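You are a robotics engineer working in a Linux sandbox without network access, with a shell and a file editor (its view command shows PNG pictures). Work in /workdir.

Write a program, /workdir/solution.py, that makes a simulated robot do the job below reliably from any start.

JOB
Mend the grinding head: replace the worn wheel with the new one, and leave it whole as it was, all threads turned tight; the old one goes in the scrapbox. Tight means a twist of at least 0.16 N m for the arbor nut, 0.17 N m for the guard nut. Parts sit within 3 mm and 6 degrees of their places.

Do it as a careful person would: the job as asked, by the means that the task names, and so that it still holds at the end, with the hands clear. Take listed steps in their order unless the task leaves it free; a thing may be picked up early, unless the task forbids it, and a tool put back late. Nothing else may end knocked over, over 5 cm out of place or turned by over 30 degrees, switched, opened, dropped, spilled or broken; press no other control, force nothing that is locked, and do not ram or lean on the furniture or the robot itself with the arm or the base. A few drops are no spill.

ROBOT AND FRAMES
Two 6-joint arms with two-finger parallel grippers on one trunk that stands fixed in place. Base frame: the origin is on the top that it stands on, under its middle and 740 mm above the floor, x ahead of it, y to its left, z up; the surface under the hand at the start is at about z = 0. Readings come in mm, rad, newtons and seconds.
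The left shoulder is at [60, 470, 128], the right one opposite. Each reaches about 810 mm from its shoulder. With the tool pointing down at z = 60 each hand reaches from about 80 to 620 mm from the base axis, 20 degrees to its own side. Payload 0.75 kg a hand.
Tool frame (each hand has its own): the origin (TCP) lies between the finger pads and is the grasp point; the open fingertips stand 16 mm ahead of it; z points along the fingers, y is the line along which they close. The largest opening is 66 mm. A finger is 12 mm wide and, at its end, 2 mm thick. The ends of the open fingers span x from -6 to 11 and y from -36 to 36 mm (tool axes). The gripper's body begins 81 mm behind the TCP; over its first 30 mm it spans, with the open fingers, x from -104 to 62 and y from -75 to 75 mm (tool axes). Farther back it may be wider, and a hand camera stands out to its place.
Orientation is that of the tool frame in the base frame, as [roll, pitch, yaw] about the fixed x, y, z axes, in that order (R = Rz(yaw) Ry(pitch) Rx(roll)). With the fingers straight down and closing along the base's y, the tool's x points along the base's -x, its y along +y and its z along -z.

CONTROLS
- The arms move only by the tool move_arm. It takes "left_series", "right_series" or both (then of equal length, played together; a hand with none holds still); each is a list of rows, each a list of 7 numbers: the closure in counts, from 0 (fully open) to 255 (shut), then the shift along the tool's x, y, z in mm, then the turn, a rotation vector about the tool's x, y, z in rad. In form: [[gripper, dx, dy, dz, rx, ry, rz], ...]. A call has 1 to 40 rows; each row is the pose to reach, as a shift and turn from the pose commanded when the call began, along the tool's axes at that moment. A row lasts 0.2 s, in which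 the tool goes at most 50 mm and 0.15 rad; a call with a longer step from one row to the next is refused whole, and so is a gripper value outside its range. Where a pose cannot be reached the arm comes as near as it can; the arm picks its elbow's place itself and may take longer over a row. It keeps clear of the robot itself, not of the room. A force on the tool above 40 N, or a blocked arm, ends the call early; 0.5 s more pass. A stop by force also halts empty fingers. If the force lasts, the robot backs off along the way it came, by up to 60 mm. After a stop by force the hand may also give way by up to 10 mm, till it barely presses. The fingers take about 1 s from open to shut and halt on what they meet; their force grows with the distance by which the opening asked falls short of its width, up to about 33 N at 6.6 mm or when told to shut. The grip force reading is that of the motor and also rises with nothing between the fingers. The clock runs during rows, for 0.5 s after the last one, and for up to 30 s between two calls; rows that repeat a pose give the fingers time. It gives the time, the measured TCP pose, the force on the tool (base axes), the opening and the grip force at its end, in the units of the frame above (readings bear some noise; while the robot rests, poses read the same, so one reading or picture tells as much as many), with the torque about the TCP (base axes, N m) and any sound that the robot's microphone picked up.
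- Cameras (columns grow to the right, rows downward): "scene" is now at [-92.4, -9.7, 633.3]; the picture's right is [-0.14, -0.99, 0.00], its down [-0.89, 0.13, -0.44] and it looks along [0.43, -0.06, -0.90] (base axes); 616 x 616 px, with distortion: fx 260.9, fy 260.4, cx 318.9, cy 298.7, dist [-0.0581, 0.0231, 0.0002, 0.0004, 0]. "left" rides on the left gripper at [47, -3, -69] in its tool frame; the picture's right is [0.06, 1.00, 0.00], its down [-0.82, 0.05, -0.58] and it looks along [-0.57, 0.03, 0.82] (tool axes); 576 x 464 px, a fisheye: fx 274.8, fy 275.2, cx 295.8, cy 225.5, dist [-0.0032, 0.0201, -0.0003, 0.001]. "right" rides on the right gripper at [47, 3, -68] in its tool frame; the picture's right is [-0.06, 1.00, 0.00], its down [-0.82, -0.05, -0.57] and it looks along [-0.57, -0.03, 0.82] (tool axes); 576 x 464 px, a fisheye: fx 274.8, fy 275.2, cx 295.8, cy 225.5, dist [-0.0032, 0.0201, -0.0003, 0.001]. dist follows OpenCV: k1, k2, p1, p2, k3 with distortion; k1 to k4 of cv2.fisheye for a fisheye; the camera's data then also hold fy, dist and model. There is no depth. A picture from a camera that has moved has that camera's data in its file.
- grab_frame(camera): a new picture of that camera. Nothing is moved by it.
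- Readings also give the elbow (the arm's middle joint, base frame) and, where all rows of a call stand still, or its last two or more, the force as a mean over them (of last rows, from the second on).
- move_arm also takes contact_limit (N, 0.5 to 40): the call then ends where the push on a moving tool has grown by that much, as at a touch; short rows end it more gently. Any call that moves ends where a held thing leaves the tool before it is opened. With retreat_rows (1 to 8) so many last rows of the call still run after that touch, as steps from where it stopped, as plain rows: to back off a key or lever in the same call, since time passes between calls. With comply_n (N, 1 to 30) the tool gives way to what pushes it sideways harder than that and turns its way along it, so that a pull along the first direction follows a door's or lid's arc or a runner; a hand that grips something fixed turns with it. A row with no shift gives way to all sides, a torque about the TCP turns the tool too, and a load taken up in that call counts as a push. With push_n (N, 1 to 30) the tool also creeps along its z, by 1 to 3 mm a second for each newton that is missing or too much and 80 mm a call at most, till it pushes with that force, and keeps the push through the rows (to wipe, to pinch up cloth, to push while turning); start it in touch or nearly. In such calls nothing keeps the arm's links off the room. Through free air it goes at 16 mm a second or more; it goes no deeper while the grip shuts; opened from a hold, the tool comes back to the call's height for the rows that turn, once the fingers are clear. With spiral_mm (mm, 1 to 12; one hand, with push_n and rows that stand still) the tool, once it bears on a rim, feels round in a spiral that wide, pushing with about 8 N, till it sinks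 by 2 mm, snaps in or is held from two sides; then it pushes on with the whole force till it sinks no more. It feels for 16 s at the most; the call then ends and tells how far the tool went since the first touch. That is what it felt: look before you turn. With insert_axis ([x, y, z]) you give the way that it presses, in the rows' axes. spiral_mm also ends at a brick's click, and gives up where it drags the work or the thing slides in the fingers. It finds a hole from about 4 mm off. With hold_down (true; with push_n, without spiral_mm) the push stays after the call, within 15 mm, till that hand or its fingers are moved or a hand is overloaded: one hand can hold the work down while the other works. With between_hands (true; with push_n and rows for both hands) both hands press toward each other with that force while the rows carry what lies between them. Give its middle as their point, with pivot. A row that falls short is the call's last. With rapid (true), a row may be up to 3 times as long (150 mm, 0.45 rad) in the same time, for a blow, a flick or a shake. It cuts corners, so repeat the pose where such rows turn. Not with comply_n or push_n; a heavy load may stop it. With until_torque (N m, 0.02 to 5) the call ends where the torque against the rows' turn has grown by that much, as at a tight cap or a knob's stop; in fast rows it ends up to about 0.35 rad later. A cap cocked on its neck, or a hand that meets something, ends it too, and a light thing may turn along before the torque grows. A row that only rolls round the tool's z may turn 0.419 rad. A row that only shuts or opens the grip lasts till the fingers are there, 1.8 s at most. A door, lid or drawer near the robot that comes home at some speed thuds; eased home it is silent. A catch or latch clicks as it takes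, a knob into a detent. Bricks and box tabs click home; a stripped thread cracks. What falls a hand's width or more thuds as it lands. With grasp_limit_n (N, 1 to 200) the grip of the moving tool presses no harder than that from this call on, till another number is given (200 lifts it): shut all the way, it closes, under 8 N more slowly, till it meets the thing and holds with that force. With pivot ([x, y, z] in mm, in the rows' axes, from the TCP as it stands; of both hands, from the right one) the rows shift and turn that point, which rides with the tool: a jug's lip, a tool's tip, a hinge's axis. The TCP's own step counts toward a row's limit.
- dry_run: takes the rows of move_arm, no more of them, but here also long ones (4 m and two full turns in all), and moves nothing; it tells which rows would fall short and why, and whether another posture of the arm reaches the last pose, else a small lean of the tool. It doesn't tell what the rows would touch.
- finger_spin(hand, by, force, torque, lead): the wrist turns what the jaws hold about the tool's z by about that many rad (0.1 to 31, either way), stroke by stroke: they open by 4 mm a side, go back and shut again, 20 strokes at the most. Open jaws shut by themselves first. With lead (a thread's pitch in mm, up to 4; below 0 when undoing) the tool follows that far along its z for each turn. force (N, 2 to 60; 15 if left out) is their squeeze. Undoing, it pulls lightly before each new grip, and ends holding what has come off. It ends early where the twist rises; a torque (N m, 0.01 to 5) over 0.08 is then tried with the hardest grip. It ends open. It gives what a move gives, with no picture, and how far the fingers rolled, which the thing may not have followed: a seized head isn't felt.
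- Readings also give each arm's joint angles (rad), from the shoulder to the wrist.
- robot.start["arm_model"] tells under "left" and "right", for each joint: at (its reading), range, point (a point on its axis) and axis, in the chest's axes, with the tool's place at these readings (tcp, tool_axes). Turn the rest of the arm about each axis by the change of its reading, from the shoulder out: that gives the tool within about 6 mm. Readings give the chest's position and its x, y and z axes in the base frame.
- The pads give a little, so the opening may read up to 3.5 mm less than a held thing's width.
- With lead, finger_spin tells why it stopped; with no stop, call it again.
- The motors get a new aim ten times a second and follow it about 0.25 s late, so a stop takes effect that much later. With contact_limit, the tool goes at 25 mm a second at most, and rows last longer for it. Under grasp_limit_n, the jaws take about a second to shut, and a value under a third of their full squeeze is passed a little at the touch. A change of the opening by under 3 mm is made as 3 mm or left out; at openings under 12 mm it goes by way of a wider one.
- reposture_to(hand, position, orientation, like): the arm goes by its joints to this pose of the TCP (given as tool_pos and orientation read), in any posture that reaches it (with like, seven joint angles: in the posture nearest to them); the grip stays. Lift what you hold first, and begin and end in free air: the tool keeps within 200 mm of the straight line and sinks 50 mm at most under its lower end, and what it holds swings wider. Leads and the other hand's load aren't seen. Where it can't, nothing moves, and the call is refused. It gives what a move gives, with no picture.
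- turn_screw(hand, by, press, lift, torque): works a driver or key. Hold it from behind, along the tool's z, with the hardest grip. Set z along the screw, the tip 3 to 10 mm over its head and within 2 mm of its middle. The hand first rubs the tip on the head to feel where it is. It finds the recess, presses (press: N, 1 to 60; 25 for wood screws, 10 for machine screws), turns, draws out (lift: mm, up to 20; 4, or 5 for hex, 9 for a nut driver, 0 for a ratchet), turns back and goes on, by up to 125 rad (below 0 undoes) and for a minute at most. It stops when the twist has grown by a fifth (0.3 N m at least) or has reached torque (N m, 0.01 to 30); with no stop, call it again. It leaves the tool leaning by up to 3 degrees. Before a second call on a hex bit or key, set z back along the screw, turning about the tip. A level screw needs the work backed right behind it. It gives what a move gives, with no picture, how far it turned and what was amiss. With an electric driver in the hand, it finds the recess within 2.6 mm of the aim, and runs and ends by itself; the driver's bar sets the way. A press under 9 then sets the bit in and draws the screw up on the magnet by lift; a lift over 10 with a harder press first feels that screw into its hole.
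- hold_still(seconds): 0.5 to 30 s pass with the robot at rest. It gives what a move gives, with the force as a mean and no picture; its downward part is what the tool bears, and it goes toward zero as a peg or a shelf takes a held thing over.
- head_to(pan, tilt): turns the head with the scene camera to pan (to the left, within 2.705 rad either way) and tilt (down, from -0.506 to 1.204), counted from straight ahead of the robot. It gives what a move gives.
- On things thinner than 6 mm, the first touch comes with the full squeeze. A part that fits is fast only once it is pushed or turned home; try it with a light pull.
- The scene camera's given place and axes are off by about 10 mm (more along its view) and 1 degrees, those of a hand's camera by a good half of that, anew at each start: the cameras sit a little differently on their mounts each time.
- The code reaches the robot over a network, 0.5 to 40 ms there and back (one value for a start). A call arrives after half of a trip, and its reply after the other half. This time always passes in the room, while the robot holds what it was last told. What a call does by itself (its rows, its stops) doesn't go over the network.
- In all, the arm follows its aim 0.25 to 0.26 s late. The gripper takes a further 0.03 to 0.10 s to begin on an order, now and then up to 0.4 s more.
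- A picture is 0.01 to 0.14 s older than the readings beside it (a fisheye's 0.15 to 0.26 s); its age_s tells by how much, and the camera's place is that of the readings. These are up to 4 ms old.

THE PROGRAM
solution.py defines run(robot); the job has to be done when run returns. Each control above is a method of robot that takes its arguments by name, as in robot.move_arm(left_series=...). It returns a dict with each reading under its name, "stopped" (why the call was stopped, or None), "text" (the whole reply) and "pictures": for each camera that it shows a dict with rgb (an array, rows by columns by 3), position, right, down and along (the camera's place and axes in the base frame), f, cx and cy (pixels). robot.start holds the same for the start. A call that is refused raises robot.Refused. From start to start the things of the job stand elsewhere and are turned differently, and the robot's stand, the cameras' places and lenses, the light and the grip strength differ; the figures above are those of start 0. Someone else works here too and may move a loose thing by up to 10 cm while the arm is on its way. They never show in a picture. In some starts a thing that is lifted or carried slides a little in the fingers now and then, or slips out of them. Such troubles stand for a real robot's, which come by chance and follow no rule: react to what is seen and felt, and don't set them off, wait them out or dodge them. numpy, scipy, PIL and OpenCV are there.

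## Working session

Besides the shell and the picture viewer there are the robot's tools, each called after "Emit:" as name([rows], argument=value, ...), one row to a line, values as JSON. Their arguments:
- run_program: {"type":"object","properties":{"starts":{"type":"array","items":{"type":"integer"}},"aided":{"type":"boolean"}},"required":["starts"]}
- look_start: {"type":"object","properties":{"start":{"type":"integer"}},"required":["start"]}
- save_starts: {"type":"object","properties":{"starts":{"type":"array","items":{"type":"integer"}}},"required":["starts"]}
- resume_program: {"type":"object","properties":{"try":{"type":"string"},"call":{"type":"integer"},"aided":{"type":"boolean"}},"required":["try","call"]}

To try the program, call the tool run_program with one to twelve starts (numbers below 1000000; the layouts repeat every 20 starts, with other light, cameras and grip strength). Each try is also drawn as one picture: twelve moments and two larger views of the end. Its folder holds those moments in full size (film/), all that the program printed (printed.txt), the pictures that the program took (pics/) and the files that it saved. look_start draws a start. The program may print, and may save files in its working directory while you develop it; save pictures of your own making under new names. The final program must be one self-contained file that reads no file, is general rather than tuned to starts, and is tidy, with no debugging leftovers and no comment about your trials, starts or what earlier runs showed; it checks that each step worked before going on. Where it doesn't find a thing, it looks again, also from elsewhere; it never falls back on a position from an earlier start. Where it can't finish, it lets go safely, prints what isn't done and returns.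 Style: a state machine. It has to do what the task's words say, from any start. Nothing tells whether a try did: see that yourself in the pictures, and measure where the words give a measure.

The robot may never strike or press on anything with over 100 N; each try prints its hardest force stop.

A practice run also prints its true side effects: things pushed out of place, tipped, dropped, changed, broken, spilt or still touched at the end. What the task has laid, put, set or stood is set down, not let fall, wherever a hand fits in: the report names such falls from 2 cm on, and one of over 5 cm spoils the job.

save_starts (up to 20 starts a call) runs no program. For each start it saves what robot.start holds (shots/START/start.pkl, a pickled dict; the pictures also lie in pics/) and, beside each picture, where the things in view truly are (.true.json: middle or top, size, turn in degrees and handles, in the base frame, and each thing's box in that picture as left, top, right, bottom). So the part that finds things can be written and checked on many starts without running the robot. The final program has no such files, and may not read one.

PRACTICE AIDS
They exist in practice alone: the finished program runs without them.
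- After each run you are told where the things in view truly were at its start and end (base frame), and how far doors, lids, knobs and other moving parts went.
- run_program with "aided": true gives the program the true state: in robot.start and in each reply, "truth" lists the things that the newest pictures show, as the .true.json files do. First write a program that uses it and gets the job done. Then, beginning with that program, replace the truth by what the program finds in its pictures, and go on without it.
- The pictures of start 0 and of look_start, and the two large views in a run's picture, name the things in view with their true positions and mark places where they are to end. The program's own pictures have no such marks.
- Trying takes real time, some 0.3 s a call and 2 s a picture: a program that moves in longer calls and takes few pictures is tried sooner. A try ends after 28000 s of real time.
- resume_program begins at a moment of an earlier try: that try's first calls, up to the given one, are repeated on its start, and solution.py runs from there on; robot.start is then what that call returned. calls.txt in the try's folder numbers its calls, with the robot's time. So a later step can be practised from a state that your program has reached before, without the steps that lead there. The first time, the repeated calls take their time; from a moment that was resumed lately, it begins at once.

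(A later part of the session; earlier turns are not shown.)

Emit:
run_program(starts=[0,1,2,3,4,5,6,7,8,10,11,15], aided=true)

```text
start 0: the program ran to its end; ended at 1067 s after 552 calls; force stops 6, the hardest at 61 N; side effects: none; picture: runs/012_start0/film.png
truly, at the start (base frame, mm): wheel guard middle [255.0, 65.0, 90.0], turned -90.0 degrees; new wheel middle [133.0, -8.0, 10.0], turned 102.0 degrees; guard nut middle [255.0, 139.0, 118.0], turned -90.0 degrees; guard nut middle [255.0, -9.0, 118.0], turned -90.0 degrees; worn wheel middle [255.0, 65.0, 55.0], turned -90.0 degrees; scrapbox top [221.0, -203.0, 4.0], turned -104.0 degrees; guard rest middle [341.0, 315.0, 42.0], turned -90.0 degrees; guard board middle [305.0, 315.0, 9.0], turned -90.0 degrees; scrapbox middle [221.0, -203.0, 18.0], turned -104.0 degrees; wheel change leaflet middle [560.0, 46.0, 133.0], turned -91.0 degrees
truly, at the end (base frame, mm): wheel guard middle [345.0, 314.0, 59.0], turned -90.0 degrees; new wheel middle [255.0, 65.0, 55.0], turned 141.0 degrees; outer flange middle [255.0, 65.0, 70.0], turned -172.0 degrees; arbor nut middle [255.0, 65.0, 84.0], turned -169.0 degrees; guard nut middle [239.0, 238.0, 19.0], turned 118.0 degrees; guard nut middle [348.0, -62.0, 9.0], turned 25.0 degrees; worn wheel middle [219.0, -203.0, 14.0], turned -104.0 degrees; scrapbox top [221.0, -203.0, 4.0], turned -104.0 degrees; scrapbox middle [221.0, -203.0, 18.0], turned -104.0 degrees; guard board middle [305.0, 315.0, 9.0], turned -90.0 degrees; guard rest middle [341.0, 315.0, 42.0], turned -90.0 degrees; wheel change leaflet middle [560.0, 46.0, 133.0], turned -91.0 degrees
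ded pose is now the measured one
== arbor nut on c531 t1032.9 real1200 cpu136
  look86 c534 L[ -0.9  -1.7 133.6] yaw93 tilt1.4 F[2.1, -4.9, 1.5] o46.1 d[ 0.3  0.   0.  -0.  -0.   0.1] anch0.79/371 
      arnu 75/79 [-0.2 -0.1 75.3  0.3 -0.4  0. ] true-est[ 0.1  0.1 -0. ] tilt0 
  look87 c538 L[ 2.1  0.3 99.3] yaw94 tilt0.3 F[0.6, -1.2, 2.2] o46.1 d[-0.1 -0.1 -0.4  0.  -0.  -0. ] anch0.79/326 
      arnu 81/88 [-0.2 -0.  74.8  0.  -0.2  0. ] true-est[0.1 0.  0.4] tilt0 
   STOPPED 542 stopped in row 3 (left hand): the torque grew by the amount asked; the commanded pose is now the measured one
   twist -2.7 -0.34 2.5 [-0.2 -0.3 98. ]
   STOPPED 543 stopped in row 3 (left hand): the torque grew by the amount asked; the commanded pose is now the measured one
   twist -2.65 -0.29 -0.7 [-0.2 -0.6 98. ]
   STOPPED 544 stopped in row 3 (left hand): the torque grew by the amount asked; the commanded pose is now the measured one
   twist -2.59 -0.27 -0.3 [-0.1 -1.2 97.9]
   STOPPED 545 stopped in row 3 (left hand): the torque grew by the amount asked; the commanded pose is now the measured one
   twist -2.55 -0.28 -0.3 [-0.2 -2.8 98.1]
   STOPPED 546 stopped in row 3 (left hand): the torque grew by the amount asked; the commanded pose is now the measured one
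   twist -2.53 -0.29 0.1 [-0.6 -3.7 98.1]
   STOPPED 547 stopped in row 3 (left hand): the torque grew by the amount asked; the commanded pose is now the measured one
   twist -2.49 -0.37 -7.2 [-1.5 -6.1 98.2]
   STOPPED 548 stopped in row 3 (left hand): the torque grew by the amount asked; the commanded pose is now the measured one
   twist -2.42 -0.44 -6.4 [-3.3 -9.6 98.5]
   STOPPED 549 stopped in row 3 (left hand): the torque grew by the amount asked; the commanded pose is now the measured one
   twist -2.38 -0.06 0.4 [ -7.1 -17.8 101.1]
   STOPPED 550 stopped in row 13 (left hand): the torque grew by the amount asked; the commanded pose is now the measured one
   twist 0.19 -0.04 -0.2 [-16.2 -15.7 100.7]
   twist 2.74 0.0 0.7 [-15.4 -17.2 100.5]
   STOPPED 552 stopped in row 10 (left hand): the force on the tool passed its limit at 45 N (the readings are from after the stop); the commanded pose is now the me
arbor nut on: the left arm was stopped: stopped in row 10 (left hand): the force on the tool passed its limit at 45 N (the readings are from after the stop); the commanded pose is now the measured one
Not done: arbor nut on, guard on, right guard nut on, left guard nut on, hands clear
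END c552 real1233

start 1: the program ran to its end; ended at 319 s after 149 calls; force stops 0; side effects: guard nut is still touched; picture: runs/012_start1/film.png
truly, at the start (base frame, mm): wheel guard middle [255.0, 65.0, 90.0], turned -90.0 degrees; new wheel middle [145.0, -85.0, 10.0], turned -84.0 degrees; guard nut middle [255.0, 139.0, 118.0], turned -90.0 degrees; guard nut middle [255.0, -9.0, 118.0], turned -90.0 degrees; worn wheel middle [255.0, 65.0, 55.0], turned -90.0 degrees; scrapbox top [181.0, -243.0, 4.0], turned -78.0 degrees; guard rest middle [341.0, 315.0, 42.0], turned -90.0 degrees; guard board middle [305.0, 315.0, 9.0], turned -90.0 degrees; scrapbox middle [181.0, -243.0, 18.0], turned -78.0 degrees; wheel change leaflet middle [567.0, -19.0, 133.0], turned -89.0 degrees
truly, at the end (base frame, mm): wheel guard middle [255.0, 65.0, 90.0], turned -90.0 degrees; new wheel middle [145.0, -85.0, 10.0], turned -84.0 degrees; guard nut middle [243.0, 241.0, 19.0], turned -180.0 degrees; guard nut middle [347.0, -60.0, 47.0], turned 103.0 degrees; worn wheel middle [255.0, 65.0, 55.0], turned -90.0 degrees; scrapbox top [181.0, -243.0, 4.0], turned -78.0 degrees; wheel change leaflet middle [567.0, -19.0, 133.0], turned -89.0 degrees; guard rest middle [341.0, 315.0, 42.0], turned -90.0 degrees; guard board middle [305.0, 315.0, 9.0], turned -90.0 degrees; scrapbox middle [181.0, -243.0, 18.0], turned -78.0 degrees
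tilt1 
  look20 c122 R[  93.4 -125.5   21.9] yaw60 tilt2.0 F[0.9, 1.0, 1.7] o21.0 d[ 0.2  0.  -0.  -0.  -0.  -0. ] anch0.49/47 
      rigunu 37/41 [ 1.2  0.1 10.8 -0.3  1.5 -0. ] true-est[-0.9  1.3 -0.3] tilt1 
  lower over 5.6 16.4:8 16.4:4 R[  93.3 -124.7   16.4] yaw60 tilt1.7 F[-3.6, -4.6, 3.5] o21.0
right guard nut off: the right guard nut does not come to rest where it should
== right guard nut off c126 t296.7 real396 cpu39
  look21 c127 R[  93.3 -124.8   50.4] yaw60 tilt1.2 F[-0.9, -0.4, -3.7] o21.0 d[-0.1 -0.1  0.1  0.  -0.  -0. ] anch0.48/90 
      rigunu 35/40 [ 1.2  0.1 10.8 -0.2  1.5 -0. ] true-est[-0.8  0.6  0.3] tilt1 
  look22 c129 R[  94.2 -124.1   24. ] yaw60 tilt1.5 F[0.6, 1.7, 1.2] o21.0 d[ 0.2  0.1 -0.   0.  -0.   0. ] anch0.48/54 
      rigunu 39/41 [ 1.2  0.1 10.8 -0.   1.5 -0. ] true-est[-0.7  0.8  0.7] tilt1 
  lower over 5.7 16.6:15 16.6:12 R[  92.5 -125.2   16.6] yaw60 tilt1.5 F[0.4, -0.3, 11.8] o21.0
right guard nut off: the right guard nut does not come to rest where it should
== right guard nut off c133 t303.6 real406 cpu40
  look23 c134 R[  92.1 -126.3   49.5] yaw60 tilt1.5 F[-0.6, 0.7, -2.5] o21.0 d[ 0.   0.   0.1 -0.  -0.   0. ] anch0.52/89 
      rigunu 39/41 [ 1.2  0.  10.8  0.1  1.4 -0. ] true-est[-0.6  1.   0.2] tilt1 
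  look24 c138 R[  93.2 -124.2   20.2] yaw60 tilt1.6 F[0.3, 0.6, 1.2] o21.0 d[ 0.1 -0.1  0.  -0.  -0.  -0. ] anch0.49/47 
      rigunu 34/40 [ 1.3  0.  10.7  0.1  1.5 -0. ] true-est[-0.7  1.1  0.3] tilt1 
  lower over 5.8 16.5:8 16.5:5 R[  92.5 -124.8   16.5] yaw59 tilt1.6 F[-2.7, -4.8, 4.7] o21.0
right guard nut off: the right guard nut does not come to rest where it should
== right guard nut off c142 t312.4 real418 cpu40
  look25 c143 R[  92.1 -125.4   50.3] yaw59 tilt1.2 F[-0.2, -0.6, -2.1] o21.0 d[-0.  -0.1  0.1  0.  -0.  -0. ] anch0.49/91 
      rigunu 36/40 [ 1.2 -0.  10.7  0.   1.4 -0. ] true-est[-0.6  0.2  0.3] tilt1 
  look26 c145 R[  92.5 -125.8   21.9] yaw59 tilt1.2 F[0.0, 1.1, 1.2] o21.0 d[ 0.2 -0.  -0.  -0.  -0.  -0. ] anch0.49/49 
      rigunu 39/41 [ 1.1  0.1 10.8  0.2  1.4 -0. ] true-est[-0.9  0.5  0.8] tilt1 
  lower over 5.4 16.3:13 16.3:10 R[  93.1 -124.6   16.3] yaw59 tilt1.5 F[-1.1, -0.6, 9.6] o21.0
right guard nut off: the right guard nut does not come to rest where it should
Not done: right guard nut off, guard off, arbor nut off, flange off, worn wheel in the scrapbox, new wheel on, flange on, arbor nut on, guard on, right guard nut on, left guard nut on, hands clear
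END c149 real428

start 2: the program ran to its end; ended at 581 s after 303 calls; force stops 0; side effects: outer flange is still touched; picture: runs/012_start2/film.png
truly, at the start (base frame, mm): wheel guard middle [255.0, 65.0, 90.0], turned -90.0 degrees; new wheel middle [132.0, 61.0, 10.0], turned -66.0 degrees; guard nut middle [255.0, 139.0, 118.0], turned -90.0 degrees; guard nut middle [255.0, -9.0, 118.0], turned -90.0 degrees; worn wheel middle [255.0, 65.0, 55.0], turned -90.0 degrees; scrapbox top [219.0, -191.0, 4.0], turned 120.0 degrees; guard rest middle [341.0, 315.0, 42.0], turned -90.0 degrees; scrapbox middle [219.0, -191.0, 18.0], turned 120.0 degrees; guard board middle [305.0, 315.0, 9.0], turned -90.0 degrees; wheel change leaflet middle [565.0, -38.0, 133.0], turned -91.0 degrees
truly, at the end (base frame, mm): wheel guard middle [345.0, 314.0, 59.0], turned -90.0 degrees; new wheel middle [255.0, 65.0, 55.0], turned -36.0 degrees; outer flange middle [379.0, 38.0, 33.0], turned -120.0 degrees; arbor nut middle [354.0, 99.0, 8.0], turned -156.0 degrees; guard nut middle [157.0, 169.0, 9.0], turned -126.0 degrees; guard nut middle [352.0, -40.0, 9.0], turned -29.0 degrees; worn wheel middle [221.0, -190.0, 14.0], turned -74.0 degrees; scrapbox top [219.0, -191.0, 4.0], turned 120.0 degrees; wheel change leaflet middle [565.0, -38.0, 133.0], turned -91.0 degrees; scrapbox middle [219.0, -191.0, 18.0], turned 120.0 degrees; guard rest middle [341.0, 315.0, 42.0], turned -90.0 degrees; guard board middle [305.0, 315.0, 9.0], turned -90.0 degrees
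5.    57.7] yaw-80 tilt0.4 F[-1.1, 0.8, -3.4] o54.3 d[-0.  -0.2  0.1 -0.  -0.  -0. ] anch0.63/71 
      newh 105/146 [ 1.3  0.1 17.7 -0.3 -0.7  0. ] true-est[ 0.7 -0.5  0.3] tilt0 
  look51 c269 L[  1.2  -0.4 117.4] yaw-50 tilt0.7 F[0.7, -1.4, 1.3] o54.3 d[ 0.   0.8 -0.6  0.2  0.  -0. ] anch0.76/236 
      newh 114/147 [ 0.9  0.1 18.  -0.4 -1.2  0. ] true-est[-0.4 -0.5 -1.2] tilt0 
  look52 c271 L[  0.1  -1.  111.3] yaw-50 tilt1.3 F[-0.4, 0.7, -1.0] o54.3 d[-0.1  0.   0.1 -0.   0.   0. ] anch0.74/231 
      newh 112/147 [ 1.   0.1 18.  -0.4 -1.1  0. ] true-est[-0.2  0.1 -1.1] tilt1 
  lower over 1.3 108.6:0 104.1:-0 101.2:1 96.0:1 92.9:1 88.6:1 83.3:1 77.8:0 73.8:2 69.2:0 65.9:1 64.4:11 64.3:6 L[ 1.  -0.8 64.3] yaw-50 tilt1.0 F[0.5, 0.6, 6.0] o54.3
  look53 c292 L[ 0.5 -1.2 88.1] yaw-50 tilt0.9 F[-0.1, 0.1, -1.9] o64.5 d[-0.  -0.3  0.4  0.  -0.  -0. ] anch0.73/277 
      newh 107/119 [-0.1 -0.2 44.9 -0.3 -0.3 -0. ] true-est[0.1 0.1 0.3] tilt0 
== flange on c292 t567.0 real693 cpu68
  look54 c295 L[126.7 -28.8  45.4] yaw-79 tilt0.4 F[1.0, -1.7, 1.9] o64.5 d[-0.2  0.1 -0.3 -0.   0.  -0. ] anch0.24/63 
      fl 79/108 [125.6 -26.    0.   -0.    0.  -79.2] true-est[-0.6 -2.   1. ] tilt0 
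  look55 c297 L[126.7 -27.7  23.5] yaw-79 tilt0.2 F[-0.3, 0.7, 0.8] o52.5 d[-0.1 -0.3  0.5  0.1 -0.  -0. ] anch0.06/40 
      fl 70/108 [126.  -26.1   0.3  -0.1  -0.    0. ] true-est[-1.  -1.9  0.7] tilt0 
  look56 c301 L[125.4 -28.5  41.2] yaw-79 tilt0.7 F[0.9, 0.1, -3.0] o34.2 d[ 0.2  0.2  0.2 -0.   0.  -0. ] anch0.30/79 
      fl 62/87 [ 3.7 -0.  14.5 -0.2  1.2  0. ] true-est[-0.6 -2.  -2.7] tilt1 
  look57 c303 L[125.2 -28.5  44.9] yaw-79 tilt0.7 F[-1.2, 0.0, -3.4] o34.2 d[ 0.1 -0.1  0.   0.   0.   0. ] anch0.23/89 
      fl 62/87 [ 3.7  0.  14.5 -0.2  1.2  0. ] true-est[-0.5 -2.  -2.3] tilt1 
flange on: there is no room for the hand to set the flange down
== flange on c303 t581.0 real710 cpu71
flange on: there is no room for the hand to set the flange down
== flange on c303 t581.0 real710 cpu71
flange on: there is no room for the hand to set the flange down
== flange on c303 t581.0 real710 cpu71
flange on: there is no room for the hand to set the flange down
== flange on c303 t581.0 real710 cpu71
flange on: there is no room for the hand to set the flange down
== flange on c303 t581.0 real710 cpu71
flange on: there is no room for the hand to set the flange down
Not done: flange on, arbor nut on, guard on, right guard nut on, left guard nut on, hands clear
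END c303 real710

start 3: the program ran to its end; ended at 1046 s after 600 calls; force stops 6, the hardest at 60 N; side effects: none; picture: runs/012_start3/film.png
truly, at the start (base frame, mm): wheel guard middle [255.0, 65.0, 90.0], turned -90.0 degrees; new wheel middle [233.0, -215.0, 10.0], turned -67.0 degrees; guard nut middle [255.0, 139.0, 118.0], turned -90.0 degrees; guard nut middle [255.0, -9.0, 118.0], turned -90.0 degrees; worn wheel middle [255.0, 65.0, 55.0], turned -90.0 degrees; scrapbox top [390.0, -175.0, 4.0], turned -87.0 degrees; guard rest middle [341.0, 315.0, 42.0], turned -90.0 degrees; scrapbox middle [390.0, -175.0, 18.0], turned -87.0 degrees; guard board middle [305.0, 315.0, 9.0], turned -90.0 degrees; wheel change leaflet middle [593.0, -3.0, 133.0], turned -91.0 degrees
truly, at the end (base frame, mm): wheel guard middle [349.0, 316.0, 59.0], turned -86.0 degrees; new wheel middle [255.0, 65.0, 55.0], turned 4.0 degrees; outer flange middle [255.0, 65.0, 70.0], turned -160.0 degrees; arbor nut middle [255.0, 65.0, 84.0], turned 100.0 degrees; guard nut middle [163.0, 188.0, 9.0], turned 177.0 degrees; guard nut middle [161.0, -52.0, 9.0], turned -119.0 degrees; worn wheel middle [393.0, -174.0, 14.0], turned -89.0 degrees; scrapbox top [390.0, -175.0, 4.0], turned -87.0 degrees; scrapbox middle [390.0, -175.0, 18.0], turned -87.0 degrees; guard board middle [305.0, 315.0, 9.0], turned -90.0 degrees; guard rest middle [341.0, 315.0, 42.0], turned -90.0 degrees; wheel change leaflet middle [593.0, -3.0, 133.0], turned -91.0 degrees
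0.1  0.1 -0.  -0. ] anch0.77/318 
      arnu 68/83 [-0.  -0.2 75.2  0.  -0.1  0. ] true-est[-0.1  0.2  0. ] tilt0 
   STOPPED 588 stopped in row 3 (left hand): the torque grew by the amount asked; the commanded pose is now the measured one
   twist -2.7 -0.25 0.4 [ -0.2  -0.9 100.2]
   STOPPED 589 stopped in row 3 (left hand): the torque grew by the amount asked; the commanded pose is now the measured one
   twist -2.65 -0.21 -0.6 [ -0.2  -0.9 100.2]
   STOPPED 590 stopped in row 3 (left hand): the torque grew by the amount asked; the commanded pose is now the measured one
   twist -2.6 -0.27 -0.2 [ -0.2  -1.  100.2]
   STOPPED 591 stopped in row 3 (left hand): the torque grew by the amount asked; the commanded pose is now the measured one
   twist -2.55 -0.3 -0.7 [ -0.3  -1.  100.2]
   STOPPED 592 stopped in row 3 (left hand): the torque grew by the amount asked; the commanded pose is now the measured one
   twist -2.5 -0.32 -0.6 [ -0.3  -1.  100.2]
   STOPPED 593 stopped in row 3 (left hand): the torque grew by the amount asked; the commanded pose is now the measured one
   twist -2.45 -0.31 -0.8 [ -0.5  -2.1 100.2]
   STOPPED 594 stopped in row 3 (left hand): the torque grew by the amount asked; the commanded pose is now the measured one
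   twist -2.4 -0.34 0.8 [ -1.6  -4.6 100.4]
   STOPPED 595 stopped in row 3 (left hand): the torque grew by the amount asked; the commanded pose is now the measured one
   twist -2.36 -0.35 0.2 [ -4.1  -8.9 100.6]
   STOPPED 596 stopped in row 4 (left hand): the torque grew by the amount asked; the commanded pose is now the measured one
   twist -2.29 -0.38 -0.8 [ -5.9 -11.1 100.7]
   STOPPED 597 stopped in row 4 (left hand): the torque grew by the amount asked; the commanded pose is now the measured one
   twist -2.21 -0.07 -0.5 [-12.2 -14.8 101.6]
   STOPPED 598 stopped in row 13 (left hand): the torque grew by the amount asked; the commanded pose is now the measured one
   twist 0.53 0.01 -0.8 [-18.  -15.8 101.3]
   twist 2.74 0.01 0.0 [-18.  -17.2 101.2]
   STOPPED 600 stopped in row 10 (left hand): the force on the tool passed its limit at 60 N (the readings are from after the stop); the commanded pose is now the me
arbor nut on: the left arm was stopped: stopped in row 10 (left hand): the force on the tool passed its limit at 60 N (the readings are from after the stop); the commanded pose is now the measured one
Not done: arbor nut on, guard on, right guard nut on, left guard nut on, hands clear
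END c600 real1132

start 4: the program ran to its end; ended at 278 s after 111 calls; force stops 0; side effects: none; picture: runs/012_start4/film.png
truly, at the start (base frame, mm): wheel guard middle [255.0, 65.0, 90.0], turned -90.0 degrees; new wheel middle [396.0, -104.0, 10.0], turned 94.0 degrees; guard nut middle [255.0, 139.0, 118.0], turned -90.0 degrees; guard nut middle [255.0, -9.0, 118.0], turned -90.0 degrees; worn wheel middle [255.0, 65.0, 55.0], turned -90.0 degrees; scrapbox top [272.0, -162.0, 4.0], turned -6.0 degrees; scrapbox middle [272.0, -162.0, 18.0], turned -6.0 degrees; guard rest middle [341.0, 315.0, 42.0], turned -90.0 degrees; guard board middle [305.0, 315.0, 9.0], turned -90.0 degrees; wheel change leaflet middle [585.0, 1.0, 133.0], turned -92.0 degrees
truly, at the end (base frame, mm): wheel guard middle [255.0, 65.0, 90.0], turned -90.0 degrees; new wheel middle [396.0, -104.0, 10.0], turned 94.0 degrees; outer flange middle [255.0, 65.0, 70.0], turned -90.0 degrees; arbor nut middle [255.0, 65.0, 84.0], turned -90.0 degrees; guard nut middle [160.0, 168.0, 9.0], turned 48.0 degrees; guard nut middle [452.0, 62.0, 12.0], turned -131.0 degrees; worn wheel middle [255.0, 65.0, 55.0], turned -90.0 degrees; scrapbox top [272.0, -162.0, 4.0], turned -6.0 degrees; wheel change leaflet middle [585.0, 1.0, 133.0], turned -92.0 degrees; scrapbox middle [272.0, -162.0, 18.0], turned -6.0 degrees; guard rest middle [341.0, 315.0, 42.0], turned -90.0 degrees; guard board middle [305.0, 315.0, 9.0], turned -90.0 degrees
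tilt4.9 F[-0.9, -1.6, 9.0] o22.5
  look8 c61 L[-94.8 105.3  39.5] yaw-110 tilt4.6 F[0.2, 0.7, -2.3] o32.7 d[ 0.1 -0.2  0.  -0.  -0.  -0. ] anch0.45/105 
      legunu 54/73 [ -96.1  102.6   -0.     0.     0.  -110.8] true-est[1.1 0.4 0.9] tilt0 
== right guard nut off c61 t145.7 real225 cpu25
  look9 c64 R[  -2.7 -100.7  178.8] yaw-0 tilt2.2 F[3.1, 5.3, 0.9] o66.0 d[-3.3 -3.  -2.6 -0.2  1.9  1.2] anch0.84/408 
  look10 c66 R[ -0.5 -80.3 179.1] yaw51 tilt0.3 F[-1.4, -5.5, -0.4] o66.0 d[ 0.6  0.3 -0.8  0.1 -0.1 -0.1] anch0.86/330 
  look11 c69 R[  0.7 -72.5 155.5] yaw-91 tilt0.2 F[3.0, 6.0, 1.2] o39.9 d[ 0.3 -0.3 -0.5 -0.3 -0.2 -0.1] anch0.81/147 
      rigunu 40/56 [ -0.1 -74.  109.6   0.7   0.1  -0. ] true-est[0.1 0.1 0.3] tilt0 
  look12 c72 R[ -0.7 -75.  128.7] yaw-91 tilt0.2 F[0.9, 1.8, 0.8] o39.9 d[-0.1  0.1 -0.2  0.  -0.  -0. ] anch0.84/111 
      rigunu 30/51 [ -0.1 -74.  109.7   0.7   0.   -0. ] true-est[0.1 0.1 0.1] tilt0 
  look13 c104 R[ -0.5 -74.2 160.2] yaw-135 tilt1.0 F[-0.2, -0.5, -1.3] o22.5 d[-0.2 -0.8  0.4 -0.2  0.1 -0.1] anch0.74/211 
      rigunu 40/50 [ 0.8  0.2 29.2 -1.1  0.2 -0. ] true-est[-0.1  0.3  1.8] tilt1 
   STOPPED 105 stopped in row 32 (right hand): the held thing left the tool; the commanded pose is now the measured one
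right guard nut off: the right hand lost what it held
== right guard nut off c105 t264.1 real350 cpu34
  recognise right guard nut True [186.1 -18.4  -0.    0.   -0.   -0. ]  true-est[-1.1  2.4  3.8] tilt90
  look14 c110 L[184.7 -18.6  43.4] yaw-90 tilt0.9 F[2.9, -3.5, -1.2] o65.7 d[ 0.2 -0.6  0.4  0.   0.  -0. ] anch0.55/14 
      rigunu 25/64 [186.1 -18.4  -0.    0.   -0.   -0. ] true-est[10.9 15.4  3.8] tilt90 NOT OK
  recognise right guard nut True [304.6  53.3   0.    0.   -0.    0. ]  true-est[-107.6  -56.3    3.8] tilt90
right guard nut off: the right guard nut is out of reach
== right guard nut off c111 t277.3 real364 cpu37
right guard nut off: the right guard nut is out of reach
== right guard nut off c111 t277.3 real364 cpu37
right guard nut off: the right guard nut is out of reach
== right guard nut off c111 t277.3 real364 cpu37
right guard nut off: the right guard nut is out of reach
== right guard nut off c111 t277.3 real364 cpu37
right guard nut off: the right guard nut is out of reach
Not done: right guard nut off, guard off, arbor nut off, flange off, worn wheel in the scrapbox, new wheel on, flange on, arbor nut on, guard on, right guard nut on, left guard nut on, hands clear
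END c111 real364

start 5: the program ran to its end; ended at 897 s after 504 calls; force stops 6, the hardest at 60 N; side effects: none; picture: runs/012_start5/film.png
truly, at the start (base frame, mm): wheel guard middle [255.0, -35.0, 90.0], turned -90.0 degrees; new wheel middle [164.0, -45.0, 10.0], turned 168.0 degrees; guard nut middle [255.0, 39.0, 118.0], turned -90.0 degrees; guard nut middle [255.0, -109.0, 118.0], turned -90.0 degrees; worn wheel middle [255.0, -35.0, 55.0], turned -90.0 degrees; scrapbox top [192.0, -233.0, 4.0], turned 71.0 degrees; guard rest middle [341.0, 215.0, 42.0], turned -90.0 degrees; scrapbox middle [192.0, -233.0, 18.0], turned 71.0 degrees; guard board middle [305.0, 215.0, 9.0], turned -90.0 degrees; wheel change leaflet middle [601.0, -125.0, 133.0], turned -84.0 degrees
truly, at the end (base frame, mm): wheel guard middle [341.0, 215.0, 59.0], turned -94.0 degrees; new wheel middle [255.0, -35.0, 55.0], turned 177.0 degrees; outer flange middle [255.0, -35.0, 70.0], turned -77.0 degrees; arbor nut middle [255.0, -35.0, 84.0], turned 33.0 degrees; guard nut middle [206.0, 131.0, 19.0], turned -93.0 degrees; guard nut middle [354.0, -123.0, 9.0], turned -18.0 degrees; worn wheel middle [191.0, -230.0, 14.0], turned -119.0 degrees; scrapbox top [192.0, -233.0, 4.0], turned 71.0 degrees; guard rest middle [341.0, 215.0, 42.0], turned -90.0 degrees; scrapbox middle [192.0, -233.0, 18.0], turned 71.0 degrees; guard board middle [305.0, 215.0, 9.0], turned -90.0 degrees; wheel change leaflet middle [601.0, -125.0, 133.0], turned -84.0 degrees
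1 stopped in row 10 (right hand): the force on the tool passed its limit at 60 N (the readings are from after the stop); the commanded pose is now the m
arbor nut on: the right arm was stopped: stopped in row 10 (right hand): the force on the tool passed its limit at 60 N (the readings are from after the stop); the commanded pose is now the measured one
== arbor nut on c481 t860.9 real962 cpu69
  look79 c484 R[  1.8   1.1 135.7] yaw-137 tilt1.7 F[2.6, 4.4, 0.4] o46.0 d[ 0.1 -0.2  0.1  0.1 -0.   0.1] anch0.71/364 
      arnu 73/79 [ 0.6  0.6 75.6  2.1 -2.   0. ] true-est[-0.4 -0.3 -0.4] tilt0 
  look80 c488 R[ -0.2  -0.5 101.9] yaw-136 tilt0.3 F[0.1, 1.5, 2.4] o46.0 d[-0.1  0.1  0.   0.   0.  -0. ] anch0.74/322 
      arnu 66/82 [ 0.7  0.9 76.1  2.4 -2.   0. ] true-est[-0.5 -0.5 -0.8] tilt0 
   STOPPED 496 stopped in row 3 (right hand): the torque grew by the amount asked; the commanded pose is now the measured one
   twist -2.72 -0.26 -0.3 [ 1.4  1.7 99.9]
   STOPPED 497 stopped in row 3 (right hand): the torque grew by the amount asked; the commanded pose is now the measured one
   twist -2.7 -0.24 0.4 [ 2.3  2.1 99.6]
   STOPPED 498 stopped in row 3 (right hand): the torque grew by the amount asked; the commanded pose is now the measured one
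   twist -2.66 -0.36 0.5 [ 4.4  3.8 99.9]
   STOPPED 499 stopped in row 3 (right hand): the torque grew by the amount asked; the commanded pose is now the measured one
   twist -2.61 -0.06 -0.1 [ 7.7  5.5 99.9]
   STOPPED 500 stopped in row 3 (right hand): the torque grew by the amount asked; the commanded pose is now the measured one
   twist -2.56 -0.38 0.2 [ 9.9  6.2 99.9]
   STOPPED 501 stopped in row 4 (right hand): the torque grew by the amount asked; the commanded pose is now the measured one
   twist -2.44 -0.02 -0.8 [ 18.1   6.4 101.1]
   STOPPED 502 stopped in row 13 (right hand): the torque grew by the amount asked; the commanded pose is now the measured one
   twist 0.14 -0.01 0.3 [ 22.9   0.5 100.8]
   twist 2.74 0.03 1.6 [ 24.2   1.5 100.5]
   STOPPED 504 stopped in row 11 (right hand): the force on the tool passed its limit at 59 N (the readings are from after the stop); the commanded pose is now the m
arbor nut on: the right arm was stopped: stopped in row 11 (right hand): the force on the tool passed its limit at 59 N (the readings are from after the stop); the commanded pose is now the measured one
Not done: arbor nut on, guard on, right guard nut on, left guard nut on, hands clear
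END c504 real993

start 6: the program ran to its end; ended at 1080 s after 659 calls; force stops 6, the hardest at 61 N; side effects: none; picture: runs/012_start6/film.png
truly, at the start (base frame, mm): wheel guard middle [255.0, 65.0, 90.0], turned -90.0 degrees; new wheel middle [162.0, -31.0, 10.0], turned -161.0 degrees; guard nut middle [255.0, 139.0, 118.0], turned -90.0 degrees; guard nut middle [255.0, -9.0, 118.0], turned -90.0 degrees; worn wheel middle [255.0, 65.0, 55.0], turned -90.0 degrees; scrapbox top [336.0, -143.0, 4.0], turned -128.0 degrees; guard rest middle [341.0, 315.0, 42.0], turned -90.0 degrees; scrapbox middle [336.0, -143.0, 18.0], turned -128.0 degrees; guard board middle [305.0, 315.0, 9.0], turned -90.0 degrees; wheel change leaflet middle [582.0, 39.0, 133.0], turned -101.0 degrees
truly, at the end (base frame, mm): wheel guard middle [219.0, 275.0, 55.0], turned -89.0 degrees; new wheel middle [255.0, 65.0, 55.0], turned -121.0 degrees; outer flange middle [255.0, 65.0, 70.0], turned 159.0 degrees; arbor nut middle [255.0, 65.0, 84.0], turned -116.0 degrees; guard nut middle [150.0, 144.0, 9.0], turned -85.0 degrees; guard nut middle [210.0, -109.0, 9.0], turned -146.0 degrees; worn wheel middle [340.0, -143.0, 14.0], turned -35.0 degrees; scrapbox top [336.0, -143.0, 4.0], turned -128.0 degrees; scrapbox middle [336.0, -143.0, 18.0], turned -128.0 degrees; guard rest middle [341.0, 315.0, 42.0], turned -90.0 degrees; guard board middle [305.0, 315.0, 9.0], turned -90.0 degrees; wheel change leaflet middle [582.0, 39.0, 133.0], turned -101.0 degrees
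, 1.9] o46.0 d[-0.  -0.2  0.   0.1 -0.  -0. ] anch0.78/287 
      arnu 72/85 [-0.1 -0.  74.9  0.1 -0.   0. ] true-est[-0.   0.   0.3] tilt0 
   STOPPED 647 stopped in row 3 (left hand): the torque grew by the amount asked; the commanded pose is now the measured one
   twist -2.71 -0.2 2.3 [-0.1  0.5 97.7]
   STOPPED 648 stopped in row 3 (left hand): the torque grew by the amount asked; the commanded pose is now the measured one
   twist -2.66 -0.29 2.1 [-0.1  0.6 97.7]
   STOPPED 649 stopped in row 3 (left hand): the torque grew by the amount asked; the commanded pose is now the measured one
   twist -2.62 -0.28 1.7 [ 0.   0.2 97.7]
   STOPPED 650 stopped in row 3 (left hand): the torque grew by the amount asked; the commanded pose is now the measured one
   twist -2.58 -0.28 -0.5 [-0.1 -0.4 97.7]
   STOPPED 651 stopped in row 3 (left hand): the torque grew by the amount asked; the commanded pose is now the measured one
   twist -2.53 -0.29 -0.3 [-0.3 -0.9 97.6]
   STOPPED 652 stopped in row 3 (left hand): the torque grew by the amount asked; the commanded pose is now the measured one
   twist -2.48 -0.25 0.3 [-0.4 -1.6 97.7]
   STOPPED 653 stopped in row 3 (left hand): the torque grew by the amount asked; the commanded pose is now the measured one
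   twist -2.44 -0.26 0.2 [-0.7 -2.7 97.8]
   STOPPED 654 stopped in row 3 (left hand): the torque grew by the amount asked; the commanded pose is now the measured one
   twist -2.4 -0.37 -1.4 [-1.9 -5.2 97.9]
   STOPPED 655 stopped in row 3 (left hand): the torque grew by the amount asked; the commanded pose is now the measured one
   twist -2.35 -0.36 -1.0 [-3.2 -7.1 98. ]
   STOPPED 656 stopped in row 4 (left hand): the torque grew by the amount asked; the commanded pose is now the measured one
   twist -2.23 -0.02 -0.6 [-12.  -16.9  99.1]
   STOPPED 657 stopped in row 12 (left hand): the torque grew by the amount asked; the commanded pose is now the measured one
   twist 0.15 0.0 -1.1 [-17.  -12.8  99.6]
   twist 2.73 0.02 -0.1 [-16.6 -13.5  99.8]
   STOPPED 659 stopped in row 10 (left hand): the force on the tool passed its limit at 60 N (the readings are from after the stop); the commanded pose is now the me
arbor nut on: the left arm was stopped: stopped in row 10 (left hand): the force on the tool passed its limit at 60 N (the readings are from after the stop); the commanded pose is now the measured one
Not done: arbor nut on, guard on, right guard nut on, left guard nut on, hands clear
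END c659 real1241

start 7: the program ran to its end; ended at 1013 s after 594 calls; force stops 4, the hardest at 66 N; side effects: none; picture: runs/012_start7/film.png
truly, at the start (base frame, mm): wheel guard middle [255.0, 65.0, 90.0], turned -90.0 degrees; new wheel middle [351.0, -86.0, 10.0], turned -91.0 degrees; guard nut middle [255.0, 139.0, 118.0], turned -90.0 degrees; guard nut middle [255.0, -9.0, 118.0], turned -90.0 degrees; worn wheel middle [255.0, 65.0, 55.0], turned -90.0 degrees; scrapbox top [199.0, -155.0, 4.0], turned -125.0 degrees; guard rest middle [341.0, 315.0, 42.0], turned -90.0 degrees; scrapbox middle [199.0, -155.0, 18.0], turned -125.0 degrees; guard board middle [305.0, 315.0, 9.0], turned -90.0 degrees; wheel change leaflet middle [537.0, -57.0, 133.0], turned -83.0 degrees
truly, at the end (base frame, mm): wheel guard middle [345.0, 316.0, 59.0], turned -90.0 degrees; new wheel middle [255.0, 65.0, 55.0], turned -31.0 degrees; outer flange middle [255.0, 65.0, 70.0], turned 101.0 degrees; arbor nut middle [255.0, 65.0, 84.0], turned -149.0 degrees; guard nut middle [161.0, 189.0, 9.0], turned -129.0 degrees; guard nut middle [137.0, -69.0, 9.0], turned -167.0 degrees; worn wheel middle [200.0, -152.0, 14.0], turned -125.0 degrees; scrapbox top [199.0, -155.0, 4.0], turned -125.0 degrees; guard rest middle [341.0, 315.0, 42.0], turned -90.0 degrees; guard board middle [305.0, 315.0, 9.0], turned -90.0 degrees; scrapbox middle [199.0, -155.0, 18.0], turned -125.0 degrees; wheel change leaflet middle [537.0, -57.0, 133.0], turned -83.0 degrees
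 by the amount asked; the commanded pose is now the measured one
   twist 0.27 -0.18 0.5 [-0.1  0.6 98.9]
   STOPPED 581 stopped in row 3 (left hand): the torque grew by the amount asked; the commanded pose is now the measured one
   twist 0.34 -0.17 0.9 [-0.   0.7 98.9]
   STOPPED 582 stopped in row 3 (left hand): the torque grew by the amount asked; the commanded pose is now the measured one
   twist 0.41 -0.12 0.3 [ 0.1  1.1 98.7]
   STOPPED 583 stopped in row 4 (left hand): the torque grew by the amount asked; the commanded pose is now the measured one
   twist 0.49 -0.21 0.4 [ 0.2  1.1 98.7]
   STOPPED 584 stopped in row 3 (left hand): the torque grew by the amount asked; the commanded pose is now the measured one
   twist 0.54 -0.25 0.3 [ 0.1  1.3 98.7]
   STOPPED 585 stopped in row 3 (left hand): the torque grew by the amount asked; the commanded pose is now the measured one
   twist 0.6 -0.24 0.6 [ 0.4  1.4 98.7]
   STOPPED 586 stopped in row 3 (left hand): the torque grew by the amount asked; the commanded pose is now the measured one
   twist 0.66 -0.34 0.9 [ 0.3  1.4 98.7]
   STOPPED 587 stopped in row 3 (left hand): the torque grew by the amount asked; the commanded pose is now the measured one
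   twist 0.71 -0.24 -0.1 [ 0.4  1.5 98.7]
   STOPPED 588 stopped in row 3 (left hand): the torque grew by the amount asked; the commanded pose is now the measured one
   twist 0.77 -0.35 0.3 [ 0.5  1.9 98.7]
   STOPPED 589 stopped in row 3 (left hand): the torque grew by the amount asked; the commanded pose is now the measured one
   twist 0.83 -0.28 0.6 [ 1.4  3.7 98.8]
   STOPPED 590 stopped in row 3 (left hand): the torque grew by the amount asked; the commanded pose is now the measured one
   twist 0.88 -0.38 3.5 [ 2.8  6.2 98.8]
   STOPPED 591 stopped in row 4 (left hand): the torque grew by the amount asked; the commanded pose is now the measured one
   twist 0.98 -0.1 1.1 [ 5.7  9.7 98.7]
   STOPPED 592 stopped in row 3 (left hand): the torque grew by the amount asked; the commanded pose is now the measured one
   twist 1.05 0.11 9.1 [ 8.2 12.7 99.4]
   twist 1.08 0.15 6.1 [ 8.9 13.3 99.5]
   STOPPED 594 stopped in row 3 (left hand): the held thing left the tool; the commanded pose is now the measured one
arbor nut on: the left arm was stopped: stopped in row 3 (left hand): the held thing left the tool; the commanded pose is now the measured one
Not done: arbor nut on, guard on, right guard nut on, left guard nut on, hands clear
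END c594 real1142

start 8: the program ran to its end; ended at 1003 s after 558 calls; force stops 6, the hardest at 60 N; side effects: none; picture: runs/012_start8/film.png
truly, at the start (base frame, mm): wheel guard middle [255.0, 65.0, 90.0], turned -90.0 degrees; new wheel middle [360.0, -25.0, 10.0], turned 170.0 degrees; guard nut middle [255.0, 139.0, 118.0], turned -90.0 degrees; guard nut middle [255.0, -9.0, 118.0], turned -90.0 degrees; worn wheel middle [255.0, 65.0, 55.0], turned -90.0 degrees; scrapbox top [303.0, -166.0, 4.0], turned -131.0 degrees; guard rest middle [341.0, 315.0, 42.0], turned -90.0 degrees; scrapbox middle [303.0, -166.0, 18.0], turned -131.0 degrees; wheel change leaflet middle [532.0, -47.0, 133.0], turned -97.0 degrees; guard board middle [305.0, 315.0, 9.0], turned -90.0 degrees
truly, at the end (base frame, mm): wheel guard middle [342.0, 315.0, 59.0], turned -93.0 degrees; new wheel middle [255.0, 65.0, 55.0], turned -150.0 degrees; outer flange middle [255.0, 65.0, 70.0], turned -160.0 degrees; arbor nut middle [255.0, 65.0, 84.0], turned 176.0 degrees; guard nut middle [251.0, 247.0, 19.0], turned 120.0 degrees; guard nut middle [177.0, -79.0, 9.0], turned 174.0 degrees; worn wheel middle [303.0, -165.0, 14.0], turned -132.0 degrees; scrapbox top [303.0, -166.0, 4.0], turned -131.0 degrees; scrapbox middle [303.0, -166.0, 18.0], turned -131.0 degrees; wheel change leaflet middle [532.0, -47.0, 133.0], turned -97.0 degrees; guard board middle [305.0, 315.0, 9.0], turned -90.0 degrees; guard rest middle [341.0, 315.0, 42.0], turned -90.0 degrees
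rew by the amount asked; the commanded pose is now the measured one
   twist -2.62 -0.2 1.8 [ -0.3  -1.3 100.3]
   STOPPED 546 stopped in row 3 (left hand): the torque grew by the amount asked; the commanded pose is now the measured one
   twist -2.56 -0.22 0.8 [ -0.3  -1.4 100.3]
   STOPPED 547 stopped in row 3 (left hand): the torque grew by the amount asked; the commanded pose is now the measured one
   twist -2.52 -0.24 0.1 [ -0.5  -1.4 100.3]
   STOPPED 548 stopped in row 3 (left hand): the torque grew by the amount asked; the commanded pose is now the measured one
   twist -2.47 -0.27 -0.4 [ -0.6  -1.4 100.3]
   STOPPED 549 stopped in row 3 (left hand): the torque grew by the amount asked; the commanded pose is now the measured one
   twist -2.42 -0.31 1.7 [ -0.6  -1.6 100.4]
   STOPPED 550 stopped in row 3 (left hand): the torque grew by the amount asked; the commanded pose is now the measured one
   twist -2.39 -0.3 0.7 [ -0.6  -1.5 100.4]
   STOPPED 551 stopped in row 3 (left hand): the torque grew by the amount asked; the commanded pose is now the measured one
   twist -2.35 -0.33 -0.7 [ -0.7  -1.5 100.4]
   STOPPED 552 stopped in row 3 (left hand): the torque grew by the amount asked; the commanded pose is now the measured one
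   twist -2.3 -0.28 -0.3 [ -1.2  -2.4 100.5]
   STOPPED 553 stopped in row 3 (left hand): the torque grew by the amount asked; the commanded pose is now the measured one
   twist -2.26 -0.28 0.8 [ -2.2  -4.4 100.5]
   STOPPED 554 stopped in row 3 (left hand): the torque grew by the amount asked; the commanded pose is now the measured one
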